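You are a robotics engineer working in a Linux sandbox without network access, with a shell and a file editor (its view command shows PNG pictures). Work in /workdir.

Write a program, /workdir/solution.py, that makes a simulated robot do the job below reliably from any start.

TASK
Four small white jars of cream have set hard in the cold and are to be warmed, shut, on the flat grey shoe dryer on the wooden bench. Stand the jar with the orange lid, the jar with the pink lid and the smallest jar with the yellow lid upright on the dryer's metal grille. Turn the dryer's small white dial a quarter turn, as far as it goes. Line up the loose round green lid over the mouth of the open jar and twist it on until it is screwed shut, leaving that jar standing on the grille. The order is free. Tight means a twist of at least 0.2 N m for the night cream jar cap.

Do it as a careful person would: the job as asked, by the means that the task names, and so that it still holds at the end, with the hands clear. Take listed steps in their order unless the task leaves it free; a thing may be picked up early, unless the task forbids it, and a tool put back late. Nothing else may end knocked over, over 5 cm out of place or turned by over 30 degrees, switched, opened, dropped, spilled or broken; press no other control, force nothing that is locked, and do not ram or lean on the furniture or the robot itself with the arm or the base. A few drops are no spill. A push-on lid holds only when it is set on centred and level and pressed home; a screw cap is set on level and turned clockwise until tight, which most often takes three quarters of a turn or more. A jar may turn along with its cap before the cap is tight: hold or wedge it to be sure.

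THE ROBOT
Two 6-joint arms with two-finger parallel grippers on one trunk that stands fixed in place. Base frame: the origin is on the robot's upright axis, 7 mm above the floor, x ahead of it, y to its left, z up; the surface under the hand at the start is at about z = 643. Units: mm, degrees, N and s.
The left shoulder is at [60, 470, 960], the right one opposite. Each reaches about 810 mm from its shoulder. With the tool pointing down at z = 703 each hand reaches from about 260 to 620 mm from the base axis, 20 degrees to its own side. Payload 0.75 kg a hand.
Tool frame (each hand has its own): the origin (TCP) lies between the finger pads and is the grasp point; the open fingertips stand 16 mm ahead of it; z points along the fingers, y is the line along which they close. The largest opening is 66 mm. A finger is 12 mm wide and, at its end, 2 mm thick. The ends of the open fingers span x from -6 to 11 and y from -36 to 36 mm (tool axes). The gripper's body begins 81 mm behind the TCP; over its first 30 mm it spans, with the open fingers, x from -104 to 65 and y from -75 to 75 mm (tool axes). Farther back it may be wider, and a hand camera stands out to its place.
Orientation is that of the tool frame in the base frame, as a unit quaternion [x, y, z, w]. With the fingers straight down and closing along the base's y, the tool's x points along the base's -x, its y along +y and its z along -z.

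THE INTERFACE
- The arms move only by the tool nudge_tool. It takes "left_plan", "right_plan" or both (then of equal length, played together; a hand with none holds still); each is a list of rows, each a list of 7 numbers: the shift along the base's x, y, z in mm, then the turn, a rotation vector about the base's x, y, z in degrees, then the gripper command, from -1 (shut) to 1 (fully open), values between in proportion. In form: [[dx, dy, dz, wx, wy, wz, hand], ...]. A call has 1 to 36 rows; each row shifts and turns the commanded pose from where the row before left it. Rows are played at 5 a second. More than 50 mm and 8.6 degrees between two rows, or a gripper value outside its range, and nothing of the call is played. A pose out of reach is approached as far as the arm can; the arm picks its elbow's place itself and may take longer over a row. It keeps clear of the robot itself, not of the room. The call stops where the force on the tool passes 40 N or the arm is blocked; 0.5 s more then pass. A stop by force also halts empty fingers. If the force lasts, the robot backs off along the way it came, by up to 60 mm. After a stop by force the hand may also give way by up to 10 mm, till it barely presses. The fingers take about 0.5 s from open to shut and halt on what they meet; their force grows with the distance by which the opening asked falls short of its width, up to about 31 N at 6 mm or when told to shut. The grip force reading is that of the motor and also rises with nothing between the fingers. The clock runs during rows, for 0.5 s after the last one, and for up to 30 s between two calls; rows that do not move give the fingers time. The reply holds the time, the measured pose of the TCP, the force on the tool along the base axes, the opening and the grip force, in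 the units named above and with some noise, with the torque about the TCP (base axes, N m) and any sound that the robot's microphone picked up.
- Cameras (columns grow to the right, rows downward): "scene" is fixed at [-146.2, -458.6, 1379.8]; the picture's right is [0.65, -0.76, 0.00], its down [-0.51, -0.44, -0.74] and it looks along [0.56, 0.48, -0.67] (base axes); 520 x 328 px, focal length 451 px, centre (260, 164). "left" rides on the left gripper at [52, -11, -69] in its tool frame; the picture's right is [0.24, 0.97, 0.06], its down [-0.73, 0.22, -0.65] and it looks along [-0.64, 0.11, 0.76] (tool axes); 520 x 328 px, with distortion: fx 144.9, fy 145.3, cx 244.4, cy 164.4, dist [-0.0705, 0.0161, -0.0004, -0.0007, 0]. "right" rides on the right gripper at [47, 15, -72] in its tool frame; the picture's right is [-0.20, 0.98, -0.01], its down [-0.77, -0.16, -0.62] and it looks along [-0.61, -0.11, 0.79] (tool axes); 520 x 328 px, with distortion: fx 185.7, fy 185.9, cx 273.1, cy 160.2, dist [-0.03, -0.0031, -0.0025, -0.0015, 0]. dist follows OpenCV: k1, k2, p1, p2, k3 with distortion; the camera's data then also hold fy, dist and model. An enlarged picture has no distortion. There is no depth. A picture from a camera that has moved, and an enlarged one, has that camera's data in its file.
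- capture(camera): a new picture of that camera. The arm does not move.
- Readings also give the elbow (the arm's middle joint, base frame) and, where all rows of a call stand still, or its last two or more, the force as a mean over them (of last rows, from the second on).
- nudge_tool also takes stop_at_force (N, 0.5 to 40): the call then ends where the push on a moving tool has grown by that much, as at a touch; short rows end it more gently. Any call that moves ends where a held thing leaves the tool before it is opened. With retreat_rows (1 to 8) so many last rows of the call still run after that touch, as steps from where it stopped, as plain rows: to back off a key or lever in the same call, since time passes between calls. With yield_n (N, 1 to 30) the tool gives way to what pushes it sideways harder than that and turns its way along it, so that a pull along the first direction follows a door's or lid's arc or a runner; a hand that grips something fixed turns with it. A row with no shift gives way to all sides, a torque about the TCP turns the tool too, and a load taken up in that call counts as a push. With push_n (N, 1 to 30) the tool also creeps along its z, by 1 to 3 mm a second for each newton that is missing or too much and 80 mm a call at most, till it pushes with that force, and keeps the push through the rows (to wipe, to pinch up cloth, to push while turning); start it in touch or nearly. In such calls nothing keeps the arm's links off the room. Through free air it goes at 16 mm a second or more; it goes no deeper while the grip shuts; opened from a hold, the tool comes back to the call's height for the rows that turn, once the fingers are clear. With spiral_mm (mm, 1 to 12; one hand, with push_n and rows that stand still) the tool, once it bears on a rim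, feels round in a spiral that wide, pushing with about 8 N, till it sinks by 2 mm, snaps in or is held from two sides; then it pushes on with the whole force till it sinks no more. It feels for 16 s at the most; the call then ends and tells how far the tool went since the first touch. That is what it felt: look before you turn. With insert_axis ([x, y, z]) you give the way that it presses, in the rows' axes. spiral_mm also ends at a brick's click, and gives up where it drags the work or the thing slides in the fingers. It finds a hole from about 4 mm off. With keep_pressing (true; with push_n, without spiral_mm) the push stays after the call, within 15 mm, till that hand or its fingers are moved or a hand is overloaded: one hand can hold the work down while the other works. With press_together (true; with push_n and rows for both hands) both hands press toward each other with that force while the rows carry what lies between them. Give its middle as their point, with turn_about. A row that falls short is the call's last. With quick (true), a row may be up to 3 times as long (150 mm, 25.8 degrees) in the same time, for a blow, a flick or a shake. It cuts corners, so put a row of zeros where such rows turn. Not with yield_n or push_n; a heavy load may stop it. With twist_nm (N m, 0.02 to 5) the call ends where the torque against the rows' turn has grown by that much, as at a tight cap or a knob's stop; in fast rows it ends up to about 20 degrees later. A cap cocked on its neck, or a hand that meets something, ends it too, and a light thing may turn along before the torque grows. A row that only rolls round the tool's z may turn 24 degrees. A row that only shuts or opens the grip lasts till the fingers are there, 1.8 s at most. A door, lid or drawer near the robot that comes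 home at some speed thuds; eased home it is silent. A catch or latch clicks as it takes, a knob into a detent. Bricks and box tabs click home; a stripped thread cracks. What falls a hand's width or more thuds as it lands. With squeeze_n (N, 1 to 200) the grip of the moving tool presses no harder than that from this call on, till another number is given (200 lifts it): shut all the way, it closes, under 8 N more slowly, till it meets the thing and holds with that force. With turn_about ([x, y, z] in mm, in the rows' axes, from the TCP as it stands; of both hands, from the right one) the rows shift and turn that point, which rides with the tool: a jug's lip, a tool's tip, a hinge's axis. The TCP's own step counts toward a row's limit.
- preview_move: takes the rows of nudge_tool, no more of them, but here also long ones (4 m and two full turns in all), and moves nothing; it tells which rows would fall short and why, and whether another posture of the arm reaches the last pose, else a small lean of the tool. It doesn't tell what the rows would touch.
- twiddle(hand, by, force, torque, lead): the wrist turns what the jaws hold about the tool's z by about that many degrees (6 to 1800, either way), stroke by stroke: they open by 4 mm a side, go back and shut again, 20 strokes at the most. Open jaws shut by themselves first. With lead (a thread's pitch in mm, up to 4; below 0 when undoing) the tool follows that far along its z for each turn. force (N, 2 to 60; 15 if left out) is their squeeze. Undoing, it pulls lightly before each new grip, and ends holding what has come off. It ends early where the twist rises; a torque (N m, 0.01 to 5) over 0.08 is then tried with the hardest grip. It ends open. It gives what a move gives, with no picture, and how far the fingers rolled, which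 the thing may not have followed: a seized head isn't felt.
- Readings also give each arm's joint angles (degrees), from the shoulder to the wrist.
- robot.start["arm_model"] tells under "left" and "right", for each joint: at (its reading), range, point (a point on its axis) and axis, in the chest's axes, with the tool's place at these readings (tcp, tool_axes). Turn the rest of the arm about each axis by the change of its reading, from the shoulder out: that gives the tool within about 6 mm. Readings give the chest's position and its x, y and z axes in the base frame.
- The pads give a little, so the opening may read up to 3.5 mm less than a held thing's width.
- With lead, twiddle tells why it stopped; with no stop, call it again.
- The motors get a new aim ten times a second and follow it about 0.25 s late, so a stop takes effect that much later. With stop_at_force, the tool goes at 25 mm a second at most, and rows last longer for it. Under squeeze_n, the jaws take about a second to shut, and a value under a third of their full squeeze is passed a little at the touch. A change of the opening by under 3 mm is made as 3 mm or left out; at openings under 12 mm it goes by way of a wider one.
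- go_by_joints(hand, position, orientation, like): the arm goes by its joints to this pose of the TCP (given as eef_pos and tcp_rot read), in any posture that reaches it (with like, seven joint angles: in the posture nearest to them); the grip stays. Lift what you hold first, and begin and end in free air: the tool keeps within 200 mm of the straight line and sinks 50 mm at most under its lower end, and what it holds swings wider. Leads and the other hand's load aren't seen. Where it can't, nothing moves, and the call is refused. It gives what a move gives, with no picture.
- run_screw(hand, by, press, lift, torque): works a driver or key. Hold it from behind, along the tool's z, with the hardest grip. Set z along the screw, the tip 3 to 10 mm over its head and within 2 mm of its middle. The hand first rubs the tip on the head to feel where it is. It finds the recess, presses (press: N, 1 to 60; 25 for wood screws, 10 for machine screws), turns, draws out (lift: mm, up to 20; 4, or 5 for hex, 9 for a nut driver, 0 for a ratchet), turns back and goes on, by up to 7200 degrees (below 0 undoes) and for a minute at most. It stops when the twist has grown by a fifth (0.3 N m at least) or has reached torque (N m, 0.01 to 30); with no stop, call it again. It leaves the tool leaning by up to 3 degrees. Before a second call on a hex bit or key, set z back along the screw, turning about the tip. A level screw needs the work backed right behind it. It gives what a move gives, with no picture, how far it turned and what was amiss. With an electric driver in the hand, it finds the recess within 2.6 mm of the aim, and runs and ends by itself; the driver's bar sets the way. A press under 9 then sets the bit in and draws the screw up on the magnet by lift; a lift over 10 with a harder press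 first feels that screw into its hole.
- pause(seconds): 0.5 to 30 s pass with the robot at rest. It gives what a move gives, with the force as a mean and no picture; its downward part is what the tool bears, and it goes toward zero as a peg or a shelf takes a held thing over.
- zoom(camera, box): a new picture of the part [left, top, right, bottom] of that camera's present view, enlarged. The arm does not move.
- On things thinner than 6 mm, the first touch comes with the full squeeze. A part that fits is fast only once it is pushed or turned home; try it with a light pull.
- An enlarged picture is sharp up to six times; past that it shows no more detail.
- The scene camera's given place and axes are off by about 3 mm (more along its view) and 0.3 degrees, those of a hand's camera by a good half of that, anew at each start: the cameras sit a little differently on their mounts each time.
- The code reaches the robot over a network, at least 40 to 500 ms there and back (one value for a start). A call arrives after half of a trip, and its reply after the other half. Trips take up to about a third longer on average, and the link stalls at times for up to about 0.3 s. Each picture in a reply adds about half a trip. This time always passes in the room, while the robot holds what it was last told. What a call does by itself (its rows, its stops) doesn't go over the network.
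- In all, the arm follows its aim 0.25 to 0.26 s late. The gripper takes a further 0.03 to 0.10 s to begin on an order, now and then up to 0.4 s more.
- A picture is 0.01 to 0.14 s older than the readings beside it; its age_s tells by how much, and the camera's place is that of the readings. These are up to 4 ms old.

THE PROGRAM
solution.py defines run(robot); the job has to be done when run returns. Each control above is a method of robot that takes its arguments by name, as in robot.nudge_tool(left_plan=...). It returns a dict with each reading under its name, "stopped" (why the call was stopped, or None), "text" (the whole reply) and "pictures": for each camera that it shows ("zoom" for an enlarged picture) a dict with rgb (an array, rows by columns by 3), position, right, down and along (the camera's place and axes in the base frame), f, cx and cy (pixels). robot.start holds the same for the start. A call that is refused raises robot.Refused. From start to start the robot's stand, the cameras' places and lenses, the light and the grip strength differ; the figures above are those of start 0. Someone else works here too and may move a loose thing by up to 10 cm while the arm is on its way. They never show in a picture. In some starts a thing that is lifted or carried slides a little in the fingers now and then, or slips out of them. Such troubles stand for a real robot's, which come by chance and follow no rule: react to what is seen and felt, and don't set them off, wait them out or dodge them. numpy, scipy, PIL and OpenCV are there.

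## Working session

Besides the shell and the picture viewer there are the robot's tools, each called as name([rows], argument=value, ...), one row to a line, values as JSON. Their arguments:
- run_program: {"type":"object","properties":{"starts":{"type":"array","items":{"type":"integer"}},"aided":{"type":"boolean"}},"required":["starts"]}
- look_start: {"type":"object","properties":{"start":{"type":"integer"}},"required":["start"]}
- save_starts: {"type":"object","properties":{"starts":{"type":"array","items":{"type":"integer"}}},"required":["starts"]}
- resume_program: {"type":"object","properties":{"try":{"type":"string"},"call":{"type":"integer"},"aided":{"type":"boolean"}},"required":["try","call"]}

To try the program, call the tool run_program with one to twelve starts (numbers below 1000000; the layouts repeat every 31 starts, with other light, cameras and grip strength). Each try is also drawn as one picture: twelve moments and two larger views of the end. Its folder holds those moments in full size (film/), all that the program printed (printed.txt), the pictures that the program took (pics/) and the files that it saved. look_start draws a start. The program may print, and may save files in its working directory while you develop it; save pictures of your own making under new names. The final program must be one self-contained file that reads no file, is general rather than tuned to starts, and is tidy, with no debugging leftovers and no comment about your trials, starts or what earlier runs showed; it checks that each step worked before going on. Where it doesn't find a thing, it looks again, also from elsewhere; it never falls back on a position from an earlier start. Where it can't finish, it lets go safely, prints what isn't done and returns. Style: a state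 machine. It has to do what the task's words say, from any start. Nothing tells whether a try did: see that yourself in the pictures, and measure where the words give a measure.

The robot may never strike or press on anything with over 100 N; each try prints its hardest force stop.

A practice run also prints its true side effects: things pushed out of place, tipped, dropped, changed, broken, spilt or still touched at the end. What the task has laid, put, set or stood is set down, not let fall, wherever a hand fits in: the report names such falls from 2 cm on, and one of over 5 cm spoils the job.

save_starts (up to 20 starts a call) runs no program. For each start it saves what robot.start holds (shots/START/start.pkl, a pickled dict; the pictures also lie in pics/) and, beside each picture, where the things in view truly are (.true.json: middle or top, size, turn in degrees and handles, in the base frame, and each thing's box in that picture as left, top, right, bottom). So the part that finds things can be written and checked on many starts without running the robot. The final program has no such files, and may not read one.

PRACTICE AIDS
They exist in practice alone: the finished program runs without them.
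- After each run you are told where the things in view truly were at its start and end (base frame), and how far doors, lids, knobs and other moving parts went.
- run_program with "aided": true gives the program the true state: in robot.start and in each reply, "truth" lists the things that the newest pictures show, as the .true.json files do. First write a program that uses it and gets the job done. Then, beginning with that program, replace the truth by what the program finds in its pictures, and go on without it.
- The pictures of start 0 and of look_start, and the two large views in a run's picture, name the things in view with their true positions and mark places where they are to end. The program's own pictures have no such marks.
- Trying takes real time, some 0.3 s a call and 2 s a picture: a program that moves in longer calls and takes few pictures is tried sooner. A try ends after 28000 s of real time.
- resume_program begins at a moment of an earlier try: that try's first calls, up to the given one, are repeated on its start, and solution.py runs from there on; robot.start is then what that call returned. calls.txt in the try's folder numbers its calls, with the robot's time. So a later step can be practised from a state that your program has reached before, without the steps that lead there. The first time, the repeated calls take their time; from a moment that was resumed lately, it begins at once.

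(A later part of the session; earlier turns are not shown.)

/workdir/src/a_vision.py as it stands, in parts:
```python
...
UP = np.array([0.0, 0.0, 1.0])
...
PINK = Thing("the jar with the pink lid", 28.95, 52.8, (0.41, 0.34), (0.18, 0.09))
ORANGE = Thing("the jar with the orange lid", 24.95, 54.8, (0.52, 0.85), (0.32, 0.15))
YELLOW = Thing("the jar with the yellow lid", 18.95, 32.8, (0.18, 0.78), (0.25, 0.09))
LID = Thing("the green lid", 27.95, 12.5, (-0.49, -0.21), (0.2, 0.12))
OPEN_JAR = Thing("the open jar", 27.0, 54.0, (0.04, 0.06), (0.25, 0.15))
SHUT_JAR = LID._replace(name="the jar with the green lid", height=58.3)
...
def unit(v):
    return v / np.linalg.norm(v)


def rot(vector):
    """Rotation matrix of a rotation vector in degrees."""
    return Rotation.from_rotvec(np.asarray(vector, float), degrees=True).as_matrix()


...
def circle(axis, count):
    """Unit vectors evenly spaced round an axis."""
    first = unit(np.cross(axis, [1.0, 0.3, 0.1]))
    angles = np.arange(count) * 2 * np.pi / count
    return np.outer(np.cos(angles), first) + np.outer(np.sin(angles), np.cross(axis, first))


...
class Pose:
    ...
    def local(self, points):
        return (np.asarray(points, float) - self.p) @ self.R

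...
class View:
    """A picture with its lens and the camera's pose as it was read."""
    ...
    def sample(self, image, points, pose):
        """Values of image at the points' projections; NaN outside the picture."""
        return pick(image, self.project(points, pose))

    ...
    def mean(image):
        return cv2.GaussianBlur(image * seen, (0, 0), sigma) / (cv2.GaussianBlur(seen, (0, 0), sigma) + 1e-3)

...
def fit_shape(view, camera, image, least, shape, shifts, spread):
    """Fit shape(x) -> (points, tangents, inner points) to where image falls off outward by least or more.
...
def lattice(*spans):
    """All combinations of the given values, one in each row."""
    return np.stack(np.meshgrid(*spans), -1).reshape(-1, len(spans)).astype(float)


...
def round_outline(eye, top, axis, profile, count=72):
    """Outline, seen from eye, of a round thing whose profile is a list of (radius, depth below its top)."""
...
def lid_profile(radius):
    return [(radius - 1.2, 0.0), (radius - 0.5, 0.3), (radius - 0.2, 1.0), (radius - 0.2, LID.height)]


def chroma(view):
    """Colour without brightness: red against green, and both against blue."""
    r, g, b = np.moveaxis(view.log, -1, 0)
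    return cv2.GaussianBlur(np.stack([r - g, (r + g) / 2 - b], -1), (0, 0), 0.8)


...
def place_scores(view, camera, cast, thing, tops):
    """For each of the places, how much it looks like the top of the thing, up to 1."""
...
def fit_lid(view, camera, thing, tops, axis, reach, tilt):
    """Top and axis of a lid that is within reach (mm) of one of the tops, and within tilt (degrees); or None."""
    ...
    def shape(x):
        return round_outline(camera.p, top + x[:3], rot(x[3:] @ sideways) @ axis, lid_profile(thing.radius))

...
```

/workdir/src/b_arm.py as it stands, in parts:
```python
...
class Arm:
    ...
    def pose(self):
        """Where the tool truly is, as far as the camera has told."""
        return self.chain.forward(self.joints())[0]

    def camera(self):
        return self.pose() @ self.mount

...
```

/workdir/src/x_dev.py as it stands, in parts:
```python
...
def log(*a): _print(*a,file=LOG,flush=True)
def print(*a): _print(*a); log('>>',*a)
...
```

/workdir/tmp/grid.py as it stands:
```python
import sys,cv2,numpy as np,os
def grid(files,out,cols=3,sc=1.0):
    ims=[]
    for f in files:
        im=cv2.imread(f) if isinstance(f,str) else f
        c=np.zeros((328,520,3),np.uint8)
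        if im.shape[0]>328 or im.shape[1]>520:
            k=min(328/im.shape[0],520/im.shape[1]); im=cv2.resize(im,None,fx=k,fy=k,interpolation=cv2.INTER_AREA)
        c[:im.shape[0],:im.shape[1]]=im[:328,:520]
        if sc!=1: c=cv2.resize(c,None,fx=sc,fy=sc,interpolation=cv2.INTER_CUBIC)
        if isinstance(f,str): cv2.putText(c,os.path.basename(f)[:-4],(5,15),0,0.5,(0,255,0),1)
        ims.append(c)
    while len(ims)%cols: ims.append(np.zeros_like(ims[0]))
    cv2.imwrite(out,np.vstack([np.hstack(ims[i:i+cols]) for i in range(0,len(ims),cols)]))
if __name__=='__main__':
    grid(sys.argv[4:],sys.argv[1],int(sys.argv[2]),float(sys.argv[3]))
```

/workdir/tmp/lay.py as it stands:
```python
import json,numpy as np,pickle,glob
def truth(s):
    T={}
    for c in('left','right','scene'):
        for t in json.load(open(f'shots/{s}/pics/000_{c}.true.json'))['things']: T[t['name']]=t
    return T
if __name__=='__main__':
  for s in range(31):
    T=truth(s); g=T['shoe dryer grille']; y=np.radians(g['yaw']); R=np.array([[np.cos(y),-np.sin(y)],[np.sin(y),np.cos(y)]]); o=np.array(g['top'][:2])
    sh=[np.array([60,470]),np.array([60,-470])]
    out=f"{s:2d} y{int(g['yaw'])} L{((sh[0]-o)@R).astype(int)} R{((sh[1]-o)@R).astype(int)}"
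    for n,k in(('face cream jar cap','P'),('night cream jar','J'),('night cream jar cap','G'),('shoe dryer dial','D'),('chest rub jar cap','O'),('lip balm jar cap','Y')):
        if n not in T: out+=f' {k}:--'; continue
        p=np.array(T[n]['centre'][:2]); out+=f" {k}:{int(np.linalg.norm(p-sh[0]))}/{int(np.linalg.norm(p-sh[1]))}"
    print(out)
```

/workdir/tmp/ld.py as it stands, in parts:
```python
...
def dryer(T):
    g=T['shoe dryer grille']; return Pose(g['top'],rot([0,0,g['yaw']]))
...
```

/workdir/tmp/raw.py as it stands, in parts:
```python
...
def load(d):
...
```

```bash
cd /workdir; sed -n 470,901p src/c_job.py
```

```text
    def measure(self, thing, reach):
        """Measure from close by where an upright thing is. False if it isn't within reach of its place."""
        arm, top, fit = self.arm, self.places[thing], None
        view = arm.zoom(top + lattice(*[[-thing.radius - reach, thing.radius + reach]] * 2, [-20.0, 5.0]))
        if view:
            tops = top + lattice(*[np.arange(-reach, reach + 0.1, 2.0)] * 2, [0.0])
            scores = place_scores(view, arm.camera(), arm.zoom_cast, thing, tops)
            if scores.max() > 0.2 and thing is OPEN_JAR:
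                fit = fit_mouth(view, arm.camera(), tops[scores.argmax()])
            elif scores.max() > 0.2:
                depths = np.outer([0.0, -5.0, 5.0, -10.0, 10.0], unit(top - arm.camera().p))
                fit = fit_lid(view, arm.camera(), thing, tops[scores.argmax()] + depths, UP, 4.5, 2.0)
        if fit and abs(fit[0][2] - top[2]) < 11.0:
            self.places.fix(thing, fit[0])
            return True
        self.places.doubt(thing)
        self.upset.add(thing)
        self.look_round()
        return False

    def measure_lying(self, thing, axis=None):
        """The middle of the lid and the axis of a jar on its side, from close by."""
        arm, middle = self.arm, self.places[thing]
        middles = middle + lattice(*[np.arange(-40.0, 41.0, 2.0)] * 2, [0.0])
        view = arm.capture()
        scores = place_scores(view, arm.camera(), arm.cast, thing, middles)
        if scores.max() < 0.33:
            self.places.doubt(thing)
            raise Setback(f"{thing.name} does not lie where it seemed to")
        _, middle, axis = fit_lying(view, arm.camera(), thing, middles[scores.argmax()], axis)
        self.places.fix(thing, middle)
        return middle, axis

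    def hover(self, thing, arms, depths=(0.0,), sinks=(0.0,), tip=FINGERTIP, **options):
        """Line the open hand up just short of a thing, and return the pose at which it is to take hold.

        There the hand aims at one of the sinks below the thing's top, and its tip goes one of the depths past that.
        """
        spare = UP * max(10.0 - thing.height + depths[0] + sinks[0], 0.0)
        anchors = [tip - UP * depth for depth in depths]
        for _ in range(5):
            top = self.find(thing)
            spots = [(top + spare - UP * sink, 20.0 * rank) for rank, sink in enumerate(sinks)]
            try:
                arm, pose = self.plan_over(arms, spots, anchors, skip=thing, **options)
            except Setback:
                if self.places.is_sure(thing):
                    raise
                self.places.doubt(thing)
                continue
            self.use(arm)
            pose = pose.moved(-spare)
            depth = FINGERTIP[2] - pose.local(top)[2]
            self.travel(backed_off(pose, max(depth + 43.0, 62.0)))
            self.register()
            if self.measure(thing, 30.0) and apart(self.places[thing], top) < 8.0:
                arm.settle(backed_off(pose.moved(self.places[thing] - top), depth + 12.0), 1.5)
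                if self.measure(thing, 8.0):
                    pose = pose.moved(self.places[thing] - top)
                    arm.settle(backed_off(pose, depth + 6.0))
                    return pose
        raise Setback(f"{thing.name} is not where it seemed to be")

    def read_dial(self, top):
        """The middle of the dial's top, and how far it is turned from off."""
        view = self.arm.zoom(cube(top, 32.0))
        fit = view and fit_dial(view, self.arm.camera(), top)
        if not fit:
            raise Setback("the dial is not made out")
        return fit[0], wrap(90.0 - heading(fit[1] @ self.dryer.R))

    def check_load(self):
        """Make sure that the load is still in the fingers. Returns whether it is seen how it sits there."""
        arm, hand, (thing, top, axis, origin) = self.arm, self.arm.pose(), self.load
        if arm.read("width") < 2 * thing.radius - 12.0:
            self.note_fall(thing, hand.apply(top))
            self.let_go(0.0)
            raise Setback(f"{thing.name} has slipped out")
        if thing is OPEN_JAR or unit(arm.mount.p - top) @ axis < 0.2:
            return False
        slid = hand.apply(top) - np.outer([0.0, 7.0, 14.0, 21.0], UP)
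        view = arm.zoom(hand.apply(cube(top, thing.radius + 10.0)))
        fit = view and fit_lid(view, arm.camera(), thing, slid, hand.R @ axis, 9.0, 10.0)
        if fit:
            tilted = np.linalg.norm(swing(axis, fit[1] @ hand.R)) > 3.0
            self.load = Load(thing, hand.local(fit[0]), fit[1] @ hand.R if tilted else axis, origin)
        return bool(fit)

    def note_fall(self, thing, point):
        self.upset.add(thing)
        self.places.remember(thing, point)
        if thing is LID and OPEN_JAR in self.places and apart(self.places[OPEN_JAR], point) < 15.0:
            self.places.fix(SHUT_JAR, self.places[OPEN_JAR] + UP * 9.0)

    def note_home(self):
        """Before the open jar is first touched, note its place on the grille."""
        if self.home is None:
            u, v, _ = self.dryer.local(self.places[OPEN_JAR]).clip(-110.0, 110.0)
            self.home = self.dryer.apply([u, v, SHUT_JAR.height])

    def on_grille(self, thing, margin=0.0):
        u, v, z = self.dryer.local(self.places[thing])
        return max(abs(u) - 140.0, abs(v) - 150.0) < -thing.radius - margin and abs(z - thing.height) < 9.0

    def in_place(self, jar):
        if jar not in self.places or not self.on_grille(jar):
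            return False
        return jar is not SHUT_JAR or apart(self.places[jar], self.home) < 32.0

    def lid_height(self):
        return self.dryer.local(self.places[SHUT_JAR])[2]

    # -------------------------------------------------------------------------- states

    def survey(self):
        """Find the dryer with the scene camera: roughly, and then exactly with the arms out of the way."""
        view = View(self.robot.capture(camera="scene")["pictures"]["scene"])
        self.dryer = spot_dryer(view) or Pose([600.0, 0.0, GRILLE_HEIGHT], rot([0, 0, -90.0]))
        for arm in self.arms:
            self.park(arm, self.tries[State.SURVEY])
        view, prior = self.scene_view(), np.array([30.0, 30.0, 30.0, 0.1, 0.1, 10.0])
        fit = search_grille(view, self.dryer.inv() @ view.pose, np.zeros(3), prior, 0.0, 90.0)
        if not fit:
            raise Setback("the dryer is not to be seen")
        camera = fit[0].moved([0.0, -SLAT_PITCH * miscount(view, fit[0]), 0.0])
        seen = view.pose @ camera.inv()
        self.dryer = Pose(seen.p, rot([0, 0, heading(seen.R[:, 0])]))
        self.scene_error, self.scene_cast = self.dryer @ camera @ view.pose.inv(), colour_cast(view, camera)
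        self.read_scene()
        for thing, top in self.places.items():
            self.places.remember(thing, top)
        return State.CHOOSE

    def choose(self):
        open_steps = [step for step in STEPS if step not in self.done and self.tries[step] < MOST_TRIES
                      and (SHUT_STEP in self.done or JAR_STEPS.get(step) is not SHUT_JAR)]
        if not open_steps:
            return State.FINISH if self.done <= self.inspected else State.INSPECT
        urgent = [step for step, jar in JAR_STEPS.items() if LYING[jar] in self.places]
        self.step = min(open_steps, key=lambda step: self.tries[step] // 2 - 2 * (step in urgent))
        self.tries[self.step] += 1
        return {SHUT_STEP: State.BRING_NEAR, DIAL_STEP: State.TURN_DIAL}.get(self.step, State.CHECK_JAR)

    def bring_near(self):
        """Move the open jar and its lid, if need be, to where one hand can stand upright over both."""
        self.search(LID)
        things = (SHUT_JAR,) if SHUT_JAR in self.places else (OPEN_JAR, LID)
        lid = self.find(things[-1])
        arm = min(self.arms, key=lambda arm: apart(arm.chain.shoulder, lid))
        self.use(arm)

        def too_far(point):
            return arm.stretch(stance(np.r_[point[:2], self.dryer.p[2] + 70.0], np.zeros(3), 0.0)) - SCREW_STRETCH

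        def awkward(thing):
            return too_far(self.find(thing)) > 0.0 or not self.on_grille(thing, EDGE_MARGIN)

        for thing in things:
            if awkward(thing) and not self.places.is_sure(thing):
                self.hover(thing, self.arms)
            if awkward(thing):
                spots = [(point, cost + 2.0 * max(too_far(point) + 20.0, 0.0))
                         for point, cost in self.free_spots(thing, self.places[thing], 0.3)]
                self.grip(thing, self.arms, goals=spots)
                if thing is OPEN_JAR:
                    self.note_home()
                self.lift(thing)
                self.stand(spots)
        self.use(arm)
        return State.TAKE_LID if LID in things else State.TIGHTEN

    def take_lid(self):
        self.grip(LID, [self.arm], leans=STRAIGHT)
        self.lift(LID)
        return State.SET_LID

    def set_lid(self):
        """Hook the slanted lid behind the jar's neck, which centres the jar in it, and level it."""
        arm, mouth = self.arm, self.find(OPEN_JAR)
        yaw = arm.azimuth(mouth) + 90.0

        def hooked(way, slant, out, up):
            tilt, foot = self.upright()
            side = way * rot([0, 0, yaw])[:, 1]
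            level = stance(mouth, foot, yaw, tilt)
            return level.moved(out * side + up * UP, slant * np.cross(UP, side), mouth + LID_INSIDE * side)

        def lookout(way):
            R = hooked(way, 10.0, 0.0, 0.0).R
            return Pose(mouth - R @ [22.0, -way * 66.0, 85.0], R)

        way = min((1.0, -1.0), key=lambda way: sum(arm.cramp(pose) + arm.strain(pose) - way
                                                   for pose in (lookout(way), hooked(way, 22.0, 8.0, 0.0))))
        self.travel(lookout(way))
        self.register()
        if not self.measure(OPEN_JAR, 30.0):
            raise Setback("the open jar is not where it was")
        mouth = self.places[OPEN_JAR]
        self.note_home()
        self.check_load()
        arm.glide(hooked(way, 22.0, 8.0, 18.0))
        arm.settle(hooked(way, 22.0, 8.0, 6.0), 1.5)
        self.register()
        arm.settle(hooked(way, 22.0, 8.0, -6.0), 1.2)
        for waypoint in LEVELLING:
            arm.glide(hooked(way, *waypoint), step=2.0, turn_step=2.0)
            if arm.read("force")[2] > 13.0:
                break
        for force in (6.0, 10.0):
            arm.bear(force)
        self.register()
        self.check_load()
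        if self.dryer.local(arm.pose().apply(self.load.top))[2] < ON_THREAD + 2.3:
            return State.SCREW
        self.tries[State.SET_LID] += 1
        if self.tries[State.SET_LID] % 4 == 3:
            raise Setback("the lid does not go over the neck")
        return State.SET_LID

    def turn_lid(self, turn):
        """Roll the gripped lid clockwise, bearing on it lightly so that the jar stays."""
        arm, start = self.arm, self.arm.pose()
        for _ in range(8):
            arm.bear(12.0 if start.p[2] - arm.pose().p[2] < 6.0 else 6.0, turn / 8)
        arm.bear(0.0)

    def screw(self):
        self.places.fix(SHUT_JAR, self.arm.pose().apply(self.load.top))
        self.load, self.twists = None, []
        self.turn_lid(240.0)
        self.let_go()
        return State.TIGHTEN

    def stroke(self, pose, turn):
        """Hold the jar down with the fingertips on its lid, and turn them step by step. Returns the twists."""
        arm, twists, force = self.arm, [], 28.0 if len(self.twists) < 20 else 32.0
        arm.set_opening(45.0)
        try:
            arm.glide(pose, step=3.0)
            arm.bear(10.0)
            posture, start, at_rest = arm.joints(), arm.pose(), []
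            for share in (0.65, 0.9, 0.95):
                arm.bear(share * force, hold=posture)
                at_rest.append(arm.twist())
            while len(twists) < 6 and apart(arm.pose().p, start.p) < 7.0:
                arm.bear(force, turn, posture)
                twists.append(arm.twist() - np.mean(at_rest[1:]))
            for force in (0.0, -5.0):
                arm.bear(force)
        except Setback as trouble:
            print(f"a stroke ends early: {trouble}")
        arm.settle(pose.moved(UP * 14.0), 4.0)
        self.let_go(20.0)
        return twists

    def tighten(self):
        """Twist the lid, a stroke at a time, until it takes enough to drag the held-down jar round."""
        pose = self.hover(SHUT_JAR, self.arms, tip=ROLL_TIP, leans=STRAIGHT, roll=40.0)
        if self.lid_height() > ON_THREAD + 2.5:
            return State.TAKE_LID_OFF
        if len(self.twists) >= 10 and np.mean(self.twists[-8:]) >= TIGHT + 0.02:
            if self.lid_height() > SHUT_JAR.height + 2.2:
                return State.LOOSEN
            print(f"the lid takes a twist of {np.mean(self.twists[-8:]):.2f} N m")
            self.done.add(self.step)
            return State.CHOOSE
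        if not self.on_grille(SHUT_JAR, EDGE_MARGIN):
            raise Setback("the jar has wandered to the grille's edge")
        self.tries[State.TIGHTEN] += 1
        if self.tries[State.TIGHTEN] % 10 == 9:
            raise Setback("the lid is not surely tight")
        self.twists += self.stroke(pose, 12.0)[1:]
        return State.TIGHTEN

    def loosen(self):
        """Undo a lid that has bound before it was down, so that it can find its thread."""
        for _ in range(3):
            self.stroke(self.hover(SHUT_JAR, self.arms, tip=ROLL_TIP, leans=STRAIGHT, roll=-40.0), -12.0)
        self.twists = []
        return State.TIGHTEN

    def take_lid_off(self):
        """Take a lid that lies askew on the jar off again."""
        self.places.fix(LID, self.places[SHUT_JAR])
        self.grip(LID, [self.arm], leans=STRAIGHT, roll=-120.0)
        top = self.places[LID]
        self.turn_lid(-210.0)
        self.lift(LID)
        self.places.fix(OPEN_JAR, np.r_[top[:2], self.dryer.p[2] + OPEN_JAR.height])
        self.stand(self.free_spots(LID, top, 0.1))
        raise Setback("the lid lay askew on the jar")

    def check_jar(self):
        """See whether the jar lies on its side, or has been set down in its place already."""
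        jar = JAR_STEPS[self.step]
        self.search(jar)
        if LYING[jar] in self.places:
            return State.TAKE_LYING_JAR
        if jar not in self.upset and self.in_place(jar) and not self.places.is_sure(jar):
            self.hover(jar, self.arms)
        if jar in self.upset or not self.in_place(jar):
            return State.TAKE_JAR
        self.done.add(self.step)
        return State.CHOOSE

    def take_jar(self):
        jar = JAR_STEPS[self.step]
        self.grip(jar, self.arms, goals=self.final_spots(jar, self.find(jar)))
        self.lift(jar)
        return State.STAND_JAR

    def take_lying_jar(self):
        """Take a jar on its side by its lid: aslant, so that it can be stood up, or else from above."""
        jar = JAR_STEPS[self.step]
        thing = LYING[jar]

        def look_from(arm, pose, axis=None):
            self.use(arm)
            self.travel(backed_off(pose, 55.0))
            self.register()
            return self.measure_lying(thing, axis)

        over = self.plan_over(self.arms, [(self.places[thing], 0.0)], [(0.0, 0.0, 50.0)], skip=thing)
        planned, axis = look_from(*over)
        manners = itertools.product(self.arms, SIDE_LEAN_COSTS.items(), (1, -1), range(-30, 31, 10))
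        arm, grasp = self.best_option([(cost + abs(bank), arm, [side_grasp(planned, axis, lean, way, bank)])
                                       for arm, (lean, cost), way, bank in manners], thing)
        middle = look_from(arm, grasp, axis)[0]
        grasp = grasp.moved(middle - planned)
        if apart(middle, planned) > 10.0:
            raise Setback(f"{jar.name} does not lie still")
        arm.settle(backed_off(grasp, 25.0))
        self.close_on(jar, grasp)
        self.places.fix(jar, middle + axis * LID.height / 2)
        self.lift(jar, axis)
        return State.STAND_JAR if self.can_stand() else State.LAY_JAR

    def lay_jar(self):
        """Lay the held jar on the grille, turned so that it can be taken aslant."""
        arm, (jar, top, axis, _) = self.arm, self.load
        tilt, centre = rot(swing(DOWN @ axis, DOWN @ axis * [1, 1, 0])) @ DOWN, top - axis * jar.height / 2
        spots, options = self.free_spots(jar, self.dryer.p, 0.2), []
        for (point, cost), yaw, way in itertools.product(spots, range(0, 360, 15), (1, -1)):
            pose = stance(point + UP * jar.radius, centre, yaw, tilt)
            options.append((cost, arm, [pose, side_grasp(pose.apply(top), pose.R @ axis, 50.0, way)]))
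        pose = self.best_option(options)[1]
        self.travel(pose.moved(UP * 25.0))
        self.register()
        arm.settle(pose.moved(UP * 8.0), 1.5)
        arm.lower(10.0, 30.0)
        self.places.fix(LYING[jar], pose.apply(top))
        self.let_go()
        return State.CHOOSE

    def stand_jar(self):
        jar = self.load.thing
        self.stand(self.final_spots(jar, self.load.origin))
        if not self.in_place(jar):
            raise Setback(f"{jar.name} does not stand in its place on the grille")
        self.done.add(self.step)
        return State.CHOOSE

    def turn_dial(self):
        top = self.dryer.apply(DIAL_TOP)
        anchor = FINGERTIP - 11.0 * UP
        arm, pose = self.plan_over(self.arms, [(top, 0.0)], [anchor], leans=STRAIGHT, skip=DIAL, roll=60.0)
        self.use(arm)
        self.travel(backed_off(pose, 45.0))
        self.register()
        top, angle = self.read_dial(top)
        pose = stance(top, anchor, yaw_of(pose))
        arm.settle(backed_off(pose, 18.0))
        arm.settle(pose, 1.2, tries=4)
        width = arm.set_opening(0.0, squeeze_n=14)
        if abs(width - 2 * DIAL.radius) > 6.0:
            raise Setback("the fingers have not got the dial")
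        top = arm.pose().apply(anchor)
        turns = np.arange(3.0, 90.0 - angle + 19.0, 3.0)
        arm.follow(arm.line([stance(top, anchor, yaw_of(pose) - turn) for turn in turns]), twist_nm=0.6)
        self.let_go()
        self.travel(backed_off(pose, 45.0))
        angle = self.read_dial(top)[1]
        print(f"the dial stands at {angle:.0f} degrees")
        if not 89.0 - self.tries[DIAL_STEP] < angle < 100.0:
            raise Setback("the dial has not gone all the way")
        self.done.add(self.step)
        return State.CHOOSE

    def inspect(self):
        """With the hands clear, take up again each jar that the scene camera doesn't show where it was put."""
        steps = self.done - self.inspected
        self.inspected |= steps
        if self.arm is not None:
            self.park(self.arm)
        scene = self.read_scene()
        for step in steps & JAR_STEPS.keys():
            jar = JAR_STEPS[step]
            if jar not in self.places or place_scores(*scene, jar, cube(self.places[jar], 4.0)).max() < 0.4:
                self.places.question(jar)
                self.done.remove(step)
                self.tries[step] = 0
        return State.CHOOSE

    def recover(self):
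        """Empty the hand: what it holds goes back to where it was taken from, or onto the grille."""
        if self.load is not None:
            self.check_load()
            if not self.can_stand():
                return State.LAY_JAR
            thing, origin = self.load.thing, self.load.origin
            back = [] if thing in self.upset else [(origin, 20.0 * self.tries[State.RECOVER] - 30.0)]
            self.stand(back + self.free_spots(thing, origin, 0.05))
        elif self.arm is not None:
            gap = clearances([self.arm.pose()], HAND, self.dryer, self.cans())[0]
            self.let_go(45.0 if gap < 15.0 else 0.0)
        return State.CHOOSE

    def finish(self):
        for step in STEPS:
            if step not in self.done:
                print(f"Not done: {step}")
        if self.load is not None:
            self.arm.lower(8.0, 200.0)
            self.let_go()
        if self.arm is not None:
            self.park(self.arm)
        return State.END


def run(robot):
    Job(robot).run()
```

```bash
cd /workdir; bash tmp/lg.sh 113 | head -120; cat tmp/sm.sh tmp/lg.sh tmp/ld.py tmp/ov.py
```

```text
== TAKE_JAR call 120 t 0 cpu 1
 plan right [291 -119 -13] lean 0 q [-8 41 110 -3 28 56] gap 18.0
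 measure orange [286.1 -119.1 7.8] err [0.2 1 2.5]
 measure orange [286.2 -119.2 7.7] err [0.3 0.8 2.5]
 shut 46.3 grip 22.1
 load [4.8 -0.3 -16.7] [-0.1 -0.1 -57] w 46.3 err [0.3 1.2 2.9]
== STAND_JAR call 137 t 203.2 cpu 2
 plan right [58 -22 48] lean 0 q [21 47 78 -3 54 -3] gap 32.0
 correct [0 -0.3 -2.1] [0.3 0.1 0.1]
 load [5.7 0.3 -7] [-0.1 -0.1 -57] w 47.8 err [-0.2 -1.6 -0.4]
 measure orange [59.1 -24.5 54.2] err [-0.5 -0.5 -1]
== CHECK_JAR call 148 t 221.0 cpu 2
== TAKE_JAR call 148 t 221.0 cpu 2
 plan right [307 -9 -24] lean 0 q [-7 55 79 -4 46 -3] gap 10.0
 measure yellow [305.6 -10.1 -17.5] err [-0.3 1.3 -0.7]
 measure yellow [305.6 -10.3 -17.3] err [-0.2 1.1 -0.6]
 shut 35.2 grip 21.7
 load [5.1 0.1 -10] [-0.4 0.3 -57] w 35.2 err [-0.5 1 -0.7]
== STAND_JAR call 164 t 241.9 cpu 3
 plan right [18 -102 33] lean 1 q [29 40 96 -3 43 7] gap 17.0
 correct [-0.2 0.9 0] [-0.1 0.3 0]
 load [5.3 0.1 -9.9] [-0.4 0.3 -57] w 35.2 err [0.3 -1.4 -0.8]
 measure yellow [18.6 -103.6 32.3] err [-0.6 -1.3 -1]
== CHECK_JAR call 177 t 260.5 cpu 4
== TAKE_JAR call 177 t 260.5 cpu 4
 plan right [-205 -108 -15] lean 8 q [48 66 53 3 54 -48] gap 16.0
 measure pink [-198.1 -109.9 2.6] err [0.8 -1.3 -0.6]
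 measure pink [-197.9 -109.8 1.8] err [1 -1.3 -1.5]
 shut 55.1 grip 22.0
 load [2.1 -0.2 -17.2] [-8 -0.2 -56.4] w 55.1 err [0.5 -0.7 -1.3]
== STAND_JAR call 193 t 282.4 cpu 5
 plan right [-42 -3 46] lean 8 q [30 53 67 -4 51 -2] gap 19.0
 correct [-0.1 -1.2 1.4] [0.1 -0 -0.1]
 load [2.1 -0.2 -17.3] [-8 -0.2 -56.4] w 55.1 err [0.5 -0.6 0]
 measure pink [-40.7 -4.9 53.2] err [0.4 -0.6 -0]
== TURN_DIAL call 206 t 300.9 cpu 6
 plan right [182 -109 63] lean 0 q [8 29 110 -4 39 -62] gap 7.0
 correct [-0.8 -0.3 -0.7] [-0.1 0.3 0.1]
 dial [0.3 -0.5 0.6] true 0.0
 shut 27.7 grip 13.3
 dial [0.4 -2.1 0.3] true 90.0
>> the dial stands at 90 degrees
== INSPECT call 221 t 333.8 cpu 7
 noted greenJ[-88 -94]e1 orange[59 -25]e1 yellow[19 -104]e1 pink[-41 -5]e0
 inspect orange 0.76
 inspect pink 0.88
 inspect greenJ 0.95
 inspect yellow 0.83
== FINISH call 224 t 337.7 cpu 7
end call 224 t 337.7 cpu 7 jar [-88 -93] cap [-88 -93 52] t0 rel 176
#!/bin/bash
# anomalies of a run
for d in /workdir/runs/$1_*; do h=$(grep 'hook miss' $d/log.txt | tail -1 | grep -o 'rel [0-9]*' | cut -c5-); echo "# $(basename $d) travel $(grep 'turned\|stroke ' $d/log.txt | grep -o 'rel [0-9]*' | cut -c5- | awk -v h=$h '{printf "%d ",($1-h+360)%360}') insp $(grep '  inspect' $d/log.txt | awk '{printf "%s ",$3}')"; grep "weak\|FAILED\|failed\|MOVED\|STOP\|^>>" $d/log.txt | grep -v "lid takes\|dial stands at 9\|dial stands at 89\|stroke ends" | tr -s ' ' | cut -c1-${2:-130} | head -${3:-8}; done
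#!/bin/bash
sed 's/\. / /g; s/\.\]/]/g; s/  */ /g; s/\[ /[/g; s/ \]/]/g' $(ls -d /workdir/runs/*_start$1 | tail -1)/log.txt | cut -c1-190
import sys,json,cv2,pickle,glob,numpy as np
sys.path.insert(0,'/workdir/src'); sys.path.insert(0,'/workdir/tmp')
from a_vision import *
from lay import truth
from grid import grid
np.set_printoptions(precision=1,suppress=True,linewidth=170)
def pic(path):
    j=json.load(open(path+'.json')); j['rgb']=cv2.imread(path+'.png')[...,::-1].copy(); return View(j)
def dryer(T):
    g=T['shoe dryer grille']; return Pose(g['top'],rot([0,0,g['yaw']]))
spot=place_scores
# overlay: ov.py RUN TAG [name-substring] [first] [count]
from ld import *
TH={t.name:t for t in (PINK,ORANGE,YELLOW,LID,SHUT_JAR)}
ims=[]
a=sys.argv[1:]+['']*3
es=[e for r in a[0].split(',') for e in pickle.load(open(f'runs/{r}/data.pkl','rb')) if e['tag']==a[1] and a[2] in str(e['more'][:1])]
print(len(es)); i=int(a[3] or 0); es=es[i:i+int(a[4] or 8)]
for e in es:
    v=View(e['pic']); im=np.ascontiguousarray(v.rgb[...,::-1])
    if e['tag'] in('lid','held') and e['more'][4] is not None:
        th=TH[e['more'][0]]
        for p in v.project(round_outline(v.pose.p,e['more'][4],e['more'][2],lid_profile(th.radius),36)[0],v.pose):
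            if np.isfinite(p).all(): cv2.circle(im,tuple(int(x) for x in p),1,(0,0,255),-1)
    ims.append(cv2.resize(im,(390,246),interpolation=cv2.INTER_AREA))
n=min(4,len(ims)); ims+=[ims[0]*0]*(-len(ims)%n)
cv2.imwrite('tmp/g.png',np.vstack([np.hstack(ims[i:i+n]) for i in range(0,len(ims),n)]))
```

```bash
cd /workdir; cat > tmp/t14.py <<'E'
from ld import *
import glob
TH={t.name:t for t in (PINK,ORANGE,YELLOW,LID,SHUT_JAR,OPEN_JAR)}
NM={PINK:'face cream jar cap',ORANGE:'chest rub jar cap',YELLOW:'lip balm jar cap',LID:'night cream jar cap',SHUT_JAR:'night cream jar cap',OPEN_JAR:'night cream jar'}
ims=[]
for d in sorted(glob.glob('runs/03[4-9]_*')):
    try: D=pickle.load(open(d+'/data.pkl','rb'))
    except Exception as ex: continue
    for e in D:
        if e['tag']!='weak' or len(e['more'])<3: continue
        th=TH[e['more'][0]]; cast=e['more'][1]; top=e['more'][2]
        T=e['truth']
        if NM[th] not in T: continue
        tt=dryer(T).local(np.array(T[NM[th]]['centre'])+UP*(27 if th is OPEN_JAR else 6.25))
        v=View(e['pic'])
        tops=top+lattice(*[np.arange(-30,30.1,2.0)]*2,[0.0])
        s=place_scores(v,v.pose,cast,th,tops); b=tops[s.argmax()]
        if th is OPEN_JAR: continue
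        dep=np.outer([0.0, -5.0, 5.0, -10.0, 10.0], unit(top - v.pose.p))
        f=fit_lid(v,v.pose,th,b+dep,UP,4.5,2.0)
        print(d[5:],th.name[-10:],'true-top',(tt-top).round(),'tilt',T[NM[th]]['tilt'],'score %.2f'%s.max(),'best-true',(b-tt).round(),'fit',f and (f[0]-tt).round())
E
cd /workdir; python3 tmp/t14.py 2>&1 | tail -70
```

```text
034_start21 orange lid true-top [43. 18.  0.] tilt 0 score 0.32 best-true [-13.  12.  -0.] fit [ 0. 19.  1.]
035_start30 orange lid true-top [-15.  18. -24.] tilt 87 score 0.21 best-true [45. -4. 24.] fit None
035_start30 orange lid true-top [399.  18. -24.] tilt 87 score 0.22 best-true [-425.  -24.   24.] fit None
035_start30 orange lid true-top [ 75.   6. -24.] tilt 87 score 0.19 best-true [-57. -18.  24.] fit None
035_start30 orange lid true-top [ -51. -144.  -24.] tilt 87 score 0.16 best-true [ 75. 148.  24.] fit None
035_start30 orange lid true-top [-63. -99. -24.] tilt 87 score 0.08 best-true [33. 71. 24.] fit None
035_start30 orange lid true-top [ -63. -320.  -24.] tilt 87 score 0.10 best-true [ 45. 350.  24.] fit None
035_start30 orange lid true-top [372.  25. -24.] tilt 87 score 0.24 best-true [-398.  -27.   24.] fit None
035_start30 orange lid true-top [435. -41. -24.] tilt 87 score 0.26 best-true [-431.   25.   24.] fit None
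035_start30 orange lid true-top [-15.  19. -24.] tilt 87 score 0.19 best-true [45. -5. 24.] fit None
035_start30 orange lid true-top [399.  19. -24.] tilt 87 score 0.18 best-true [-429.  -27.   24.] fit None
035_start30 orange lid true-top [ -63. -320.  -24.] tilt 87 score 0.14 best-true [ 49. 350.  24.] fit None
035_start30 orange lid true-top [438. -44. -24.] tilt 87 score 0.23 best-true [-426.   26.   24.] fit None
035_start30 orange lid true-top [-15.  19. -24.] tilt 87 score 0.19 best-true [45. -7. 24.] fit None
035_start30 orange lid true-top [399.  19. -24.] tilt 87 score 0.18 best-true [-429.  -25.   24.] fit None
035_start30 orange lid true-top [ 63.   7. -24.] tilt 87 score 0.22 best-true [-37.  21.  24.] fit None
035_start30 orange lid true-top [ -60. -320.  -24.] tilt 87 score 0.12 best-true [ 44. 350.  24.] fit None
035_start30 orange lid true-top [438. -44. -24.] tilt 87 score 0.24 best-true [-432.   26.   24.] fit None
039_start124  green lid true-top [  6. -77.  -0.] tilt 0 score 0.06 best-true [-36.  49.   0.] fit None
039_start124  green lid true-top [ 30. -58.  -0.] tilt 0 score 0.11 best-true [-42.  38.   0.] fit None
039_start124 orange lid true-top [-50.  -8.  -1.] tilt 0 score 0.14 best-true [ 48. -16.   1.] fit None
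039_start124 yellow lid true-top [ -9. -90.  -1.] tilt 0 score 0.04 best-true [ -9. 118.   1.] fit None
039_start124 e pink lid true-top [  -3. -100.   -1.] tilt 0 score 0.15 best-true [ -9. 130.   1.] fit None
039_start125 orange lid true-top [-41. -50.  -1.] tilt 0 score 0.15 best-true [15. 46.  1.] fit None
039_start125 yellow lid true-top [-52. -52.  -1.] tilt 0 score 0.09 best-true [30. 22.  1.] fit None
039_start125 e pink lid true-top [  1. -82.  -1.] tilt 0 score 0.15 best-true [-21.  60.   1.] fit None
039_start125  green lid true-top [-75.  35.  -0.] tilt 0 score 0.09 best-true [ 67. -43.   0.] fit None
039_start126  green lid true-top [ 75. -11.  -0.] tilt 0 score 0.08 best-true [-45.  21.   0.] fit None
039_start126  green lid true-top [  2. -76.  -0.] tilt 0 score 0.13 best-true [-8. 56.  0.] fit None
039_start126 yellow lid true-top [-10.  89.   0.] tilt 0 score 0.04 best-true [ -2. -61.  -0.] fit None
039_start126 e pink lid true-top [  5. -95.   0.] tilt 0 score 0.16 best-true [-35. 125.  -0.] fit None
039_start127  green lid true-top [59. 12. -0.] tilt 0 score 0.10 best-true [-41. -36.   0.] fit None
039_start127 orange lid true-top [-52.   0.  -1.] tilt 0 score 0.23 best-true [22.  4.  1.] fit None
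039_start127 yellow lid true-top [-15. -89.  -1.] tilt 0 score 0.04 best-true [ -3. 119.   1.] fit None
039_start127 e pink lid true-top [  0. -47.  -1.] tilt 0 score 0.37 best-true [-0. 17.  1.] fit None
039_start128  green lid true-top [ 21. -89.  -0.] tilt 0 score 0.06 best-true [-49.  69.   0.] fit None
039_start128  green lid true-top [ -6. -47.  -0.] tilt 0 score 0.35 best-true [ 2. 17.  0.] fit [ 0. -0. -1.]
039_start128 orange lid true-top [-47.   8.  -1.] tilt 0 score 0.39 best-true [17. -6.  1.] fit None
039_start128 yellow lid true-top [-16. -82.  -1.] tilt 0 score 0.04 best-true [ 46. 108.   1.] fit None
039_start128 e pink lid true-top [  7. -73.  -1.] tilt 0 score 0.14 best-true [-3. 95.  1.] fit None
039_start129  green lid true-top [ 51. -49.  -0.] tilt 0 score 0.06 best-true [-49.  23.   0.] fit None
039_start129 orange lid true-top [-35. -43.   0.] tilt 0 score 0.23 best-true [ 7. 13. -0.] fit [-0. -3.  1.]
039_start129 yellow lid true-top [-1.  1.  0.] tilt 0 score 0.41 best-true [ -5. -17.  -0.] fit None
039_start129 yellow lid true-top [-0.  3. -1.] tilt 0 score 0.27 best-true [ -6. -21.   1.] fit [ 0. -3.  1.]
039_start129 yellow lid true-top [ 419. -176.  -50.] tilt 0 score 0.28 best-true [-433.  168.   50.] fit None
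039_start129 yellow lid true-top [350. 199.   0.] tilt 0 score 0.05 best-true [-340. -179.   -0.] fit None
039_start129 yellow lid true-top [ 473. -173.    0.] tilt 0 score 0.35 best-true [-493.  195.   -0.] fit None
039_start129 yellow lid true-top [407. 223.   0.] tilt 0 score 0.13 best-true [-433. -193.   -0.] fit None
039_start129 yellow lid true-top [368. 220.   0.] tilt 0 score 0.07 best-true [-364. -190.   -0.] fit None
039_start129 yellow lid true-top [596.  85.   0.] tilt 0 score 0.04 best-true [-596. -113.   -0.] fit None
039_start129 e pink lid true-top [ 18. -55.   0.] tilt 0 score 0.11 best-true [-14.  51.  -0.] fit None
039_start129 yellow lid true-top [566.  82.   0.] tilt 0 score 0.15 best-true [-536.  -90.   -0.] fit None
039_start129 yellow lid true-top [398. 196.   0.] tilt 0 score 0.05 best-true [-396. -176.   -0.] fit None
039_start129 yellow lid true-top [ 440. -203.    0.] tilt 0 score 0.29 best-true [-458.  217.   -0.] fit None
039_start129 yellow lid true-top [ 431. -143.  -50.] tilt 0 score 0.39 best-true [-453.  171.   50.] fit None
039_start129  green lid true-top [ 60. -13.  -0.] tilt 0 score 0.09 best-true [-54.  -5.   0.] fit None
```

```bash
cd /workdir; cat > tmp/t15.py <<'E'
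from ld import *
D=pickle.load(open('runs/039_start129/data.pkl','rb'))
ims=[]
es=[e for e in D if e['tag']=='weak' and 'yellow' in e['more'][0]][:2]
for e in es:
    v=View(e['pic']); c=chroma(v)-e['more'][1]
    im=np.ascontiguousarray(v.rgb[...,::-1])
    ch=np.dstack([0*c[...,0],(c[...,1]*200).clip(0,255),(c[...,0]*400+60).clip(0,255)]).astype(np.uint8)
    ims.append(np.hstack([im,ch]))
    T=e['truth']; tt=dryer(T).local(np.array(T['lip balm jar cap']['centre'])+UP*6.25)
    print(v.rgb.shape,'top',v.sample(c.astype(np.float32),tt[None],v.pose)*100,v.sample(v.log,tt[None],v.pose)*10,'bench',v.sample(c.astype(np.float32),tt+circle(UP,6)*35,v.pose).T*100,v.sample(v.log.mean(2),tt+circle(UP,6)*35,v.pose)*10)
w=max(i.shape[1] for i in ims)
cv2.imwrite('tmp/g.png',np.vstack([np.pad(i,((0,0),(0,w-i.shape[1]),(0,0))) for i in ims]))
E
python3 tmp/t15.py; grep -n "yellow" runs/039_start129/log.txt | head -8 | cut -c1-200
```

```text
(327, 520, 3) top [[17.9 48.7]] [[46.4 45.1 40.6]] bench [[11.7 13.1 15.6 17.4 13.6 13.2]
 [26.6 30.3 36.3 38.4 35.8 32.9]] [42.8 41.7 43.4 43.3 41.9 42.5]
(327, 520, 3) top [[15.6 42.1]] [[45.2 44.1 40.2]] bench [[12.7 13.9 14.9 17.5 15.4 13.1]
 [27.8 31.3 34.6 39.2 37.2 31.2]] [43.  40.6 42.3 39.1 41.7 44.6]
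2:  noted orange[ 306. -123.]e2 yellow[294. -18.]eNone pink[-189. -105.]e1 green[ 90. -96.]e2 open[-81. -96.]e1
15:  noted orange[ 306. -123.]e2 yellow[294. -18.]e2 pink[-189. -105.]e1 green[ 93. -90.]e4 open[-81. -96.]e1
16:  noted orange[ 306. -123.]e2 yellow[294. -18.]e2 pink[-189. -105.]e1 green[ 90. -96.]e2 open[-81. -96.]e1
40:  noted green[60. -6.]e2 orange[ 306. -123.]e2 yellow[294. -18.]e2 pink[-189. -105.]e1 open[-126.  144.]e243
41:  noted green[60. -6.]e2 orange[ 306. -123.]e2 yellow[294. -18.]e2 pink[-186. -105.]e3 open[-81. -96.]e1
48:  noted green[60. -6.]e2 orange[ 306. -123.]e2 yellow[294. -18.]e2 pink[-186. -105.]e3 open[  15. -120.]e1
72:  noted green[60. -6.]e2 orange[-120.  174.]e518 yellow[300. -18.]e3 pink[-186. -105.]e3 open[330. 141.]e417
74:  noted green[60. -6.]e2 orange[ 309. -126.]e5 yellow[300. -18.]e3 pink[-186. -105.]e3 open[-204.  -54.]e236
```

View /workdir/tmp/g.png

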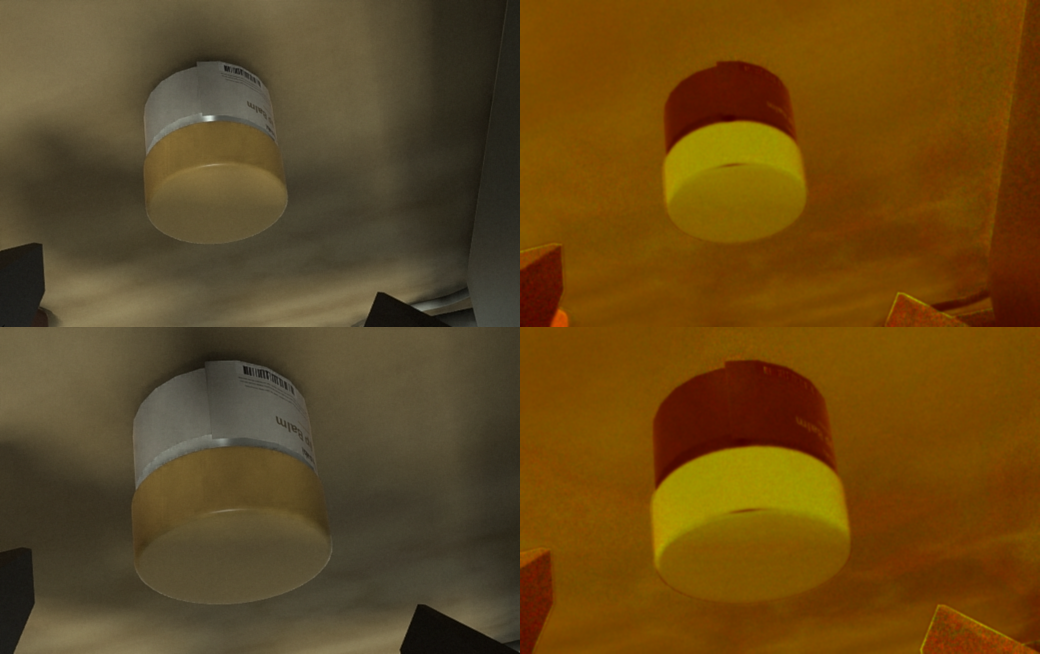

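```bash
cd /workdir; cat > tmp/t16.py <<'E'
from ld import *
import a_vision as A, time
TH={t.name:t for t in (PINK,ORANGE,YELLOW,LID,SHUT_JAR,OPEN_JAR)}
NM={PINK:'face cream jar cap',ORANGE:'chest rub jar cap',YELLOW:'lip balm jar cap',LID:'night cream jar cap',SHUT_JAR:'night cream jar cap',OPEN_JAR:'night cream jar'}
def fit_lid2(view, camera, thing, tops, axis, reach, tilt):
    colours, top = chroma(view), tops[0]
    own = np.median(np.nan_to_num(view.sample(colours, top + 0.4 * thing.radius * circle(axis, 16), camera)), 0)
    shade = (colours @ own / (own @ own + 1e-6)).clip(1.0, 2.0)[..., None] * own
    image = -np.tanh(np.linalg.norm(colours - shade, axis=-1) / np.clip(0.6 * np.linalg.norm(own), 0.3, 0.5))
    sideways = circle(axis, 4)[:2]
    span = np.arange(-reach, reach + 0.1, 1.5)
    shifts = lattice(span, span) @ circle(unit(top - camera.p), 4)[:2]
    def shape(x):
        return round_outline(camera.p, top + x[:3], rot(x[3:] @ sideways) @ axis, lid_profile(thing.radius))
    most, best = 0.5, None
    for top in tops:
        x, found = fit_shape(view, camera, image, 0.15, shape, shifts, [10.0] * 3 + [tilt] * 2)
        if found.mean() > most:
            most, best = found.mean(), (top + x[:3], rot(x[3:] @ sideways) @ axis, found.mean())
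        if most > 0.88:
            break
    return best
D=pickle.load(open('runs/039_start129/data.pkl','rb'))
for e in [e for e in D if e['tag']=='weak' and 'yellow' in e['more'][0]][:2]:
    v=View(e['pic']); T=e['truth']; tt=dryer(T).local(np.array(T['lip balm jar cap']['centre'])+UP*6.25); top=e['more'][2]
    dep=np.outer([0.0, -5.0, 5.0, -10.0, 10.0], unit(top - v.pose.p))
    tops=top+lattice(*[np.arange(-8,8.1,2.0)]*2,[0.0]); s=place_scores(v,v.pose,e['more'][1],YELLOW,tops)
    print((s.reshape(9,9)*100).round())
    for f in (fit_lid,fit_lid2):
        r=f(v,v.pose,YELLOW,top+dep,UP,4.5,2.0); print(r and (r[0]-tt,r[2:]))
diffs=[]
for d in sorted(glob.glob('runs/03[78]_*'))[::2]:
    for e in pickle.load(open(d+'/data.pkl','rb')):
        if e['tag']!='lid': continue
        th=TH[e['more'][0]]; v=View(e['pic']); top=e['more'][1]; old=e['more'][4]
        dep=np.outer([0.0, -5.0, 5.0, -10.0, 10.0], unit(top - v.pose.p))
        r=fit_lid2(v,v.pose,th,top+dep,UP,4.5,2.0)
        if r is None or old is None: print(d,th.name,r,old); continue
        diffs.append([*(r[0]-old),r[2]])
        if np.abs(r[0]-old).max()>0.7: print(d,th.name,r[0]-old,r[2])
diffs=np.array(diffs); print(len(diffs),diffs.mean(0).round(2).tolist(),diffs.std(0).round(2).tolist(),diffs[:,3].min())
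E
time python3 tmp/t16.py
```

```text
[[12. 23. 28. 26. 15. 15. 14. 13. 11.]
 [15. 23. 28. 26. 27. 23. 13. 17. 16.]
 [18. 22. 29. 34. 30. 28. 20. 15. 18.]
 [22. 21. 31. 35. 32. 32. 25. 24. 22.]
 [21. 26. 28. 34. 36. 31. 27. 23. 19.]
 [23. 26. 29. 31. 34. 31. 28. 22. 26.]
 [23. 26. 27. 27. 29. 30. 25. 21. 25.]
 [21. 26. 26. 18. 22. 16. 21. 20. 24.]
 [14. 23. 26. 24. 20. 20. 22. 19. 20.]]
(array([ 0.2, -2.5,  1. ]), ())
(array([ 0.2, -2.5,  1. ]), (np.float64(0.9861111111111112),))
[[-1.  5.  6.  7. 10.  9.  8. 12. 11.]
 [ 5. 10.  9.  8. 11. 11. 11. 12. 12.]
 [11.  9. 13. 17. 17. 13. 15. 15. 15.]
 [15. 14. 14. 18. 20. 16. 17. 17. 15.]
 [17. 18. 15. 18. 19. 17. 18. 17. 17.]
 [15. 19. 18. 16. 17. 17. 17. 18. 20.]
 [16. 19. 21. 13. 16. 13. 15. 14. 19.]
 [12. 17. 21. 18. 13. 14. 15. 13. 15.]
 [ 9. 10. 17. 17. 14. 13. 13. 11. 15.]]
(array([ 0.5, -2.8,  0.6]), ())
(array([ 0.5, -2.8,  0.6]), (np.float64(0.9305555555555556),))
230 [-0.0, -0.0, -0.0, 0.93] [0.02, 0.02, 0.03, 0.04] 0.7916666666666666
real	0m17.865s
user	0m17.494s
sys	0m0.292s
```

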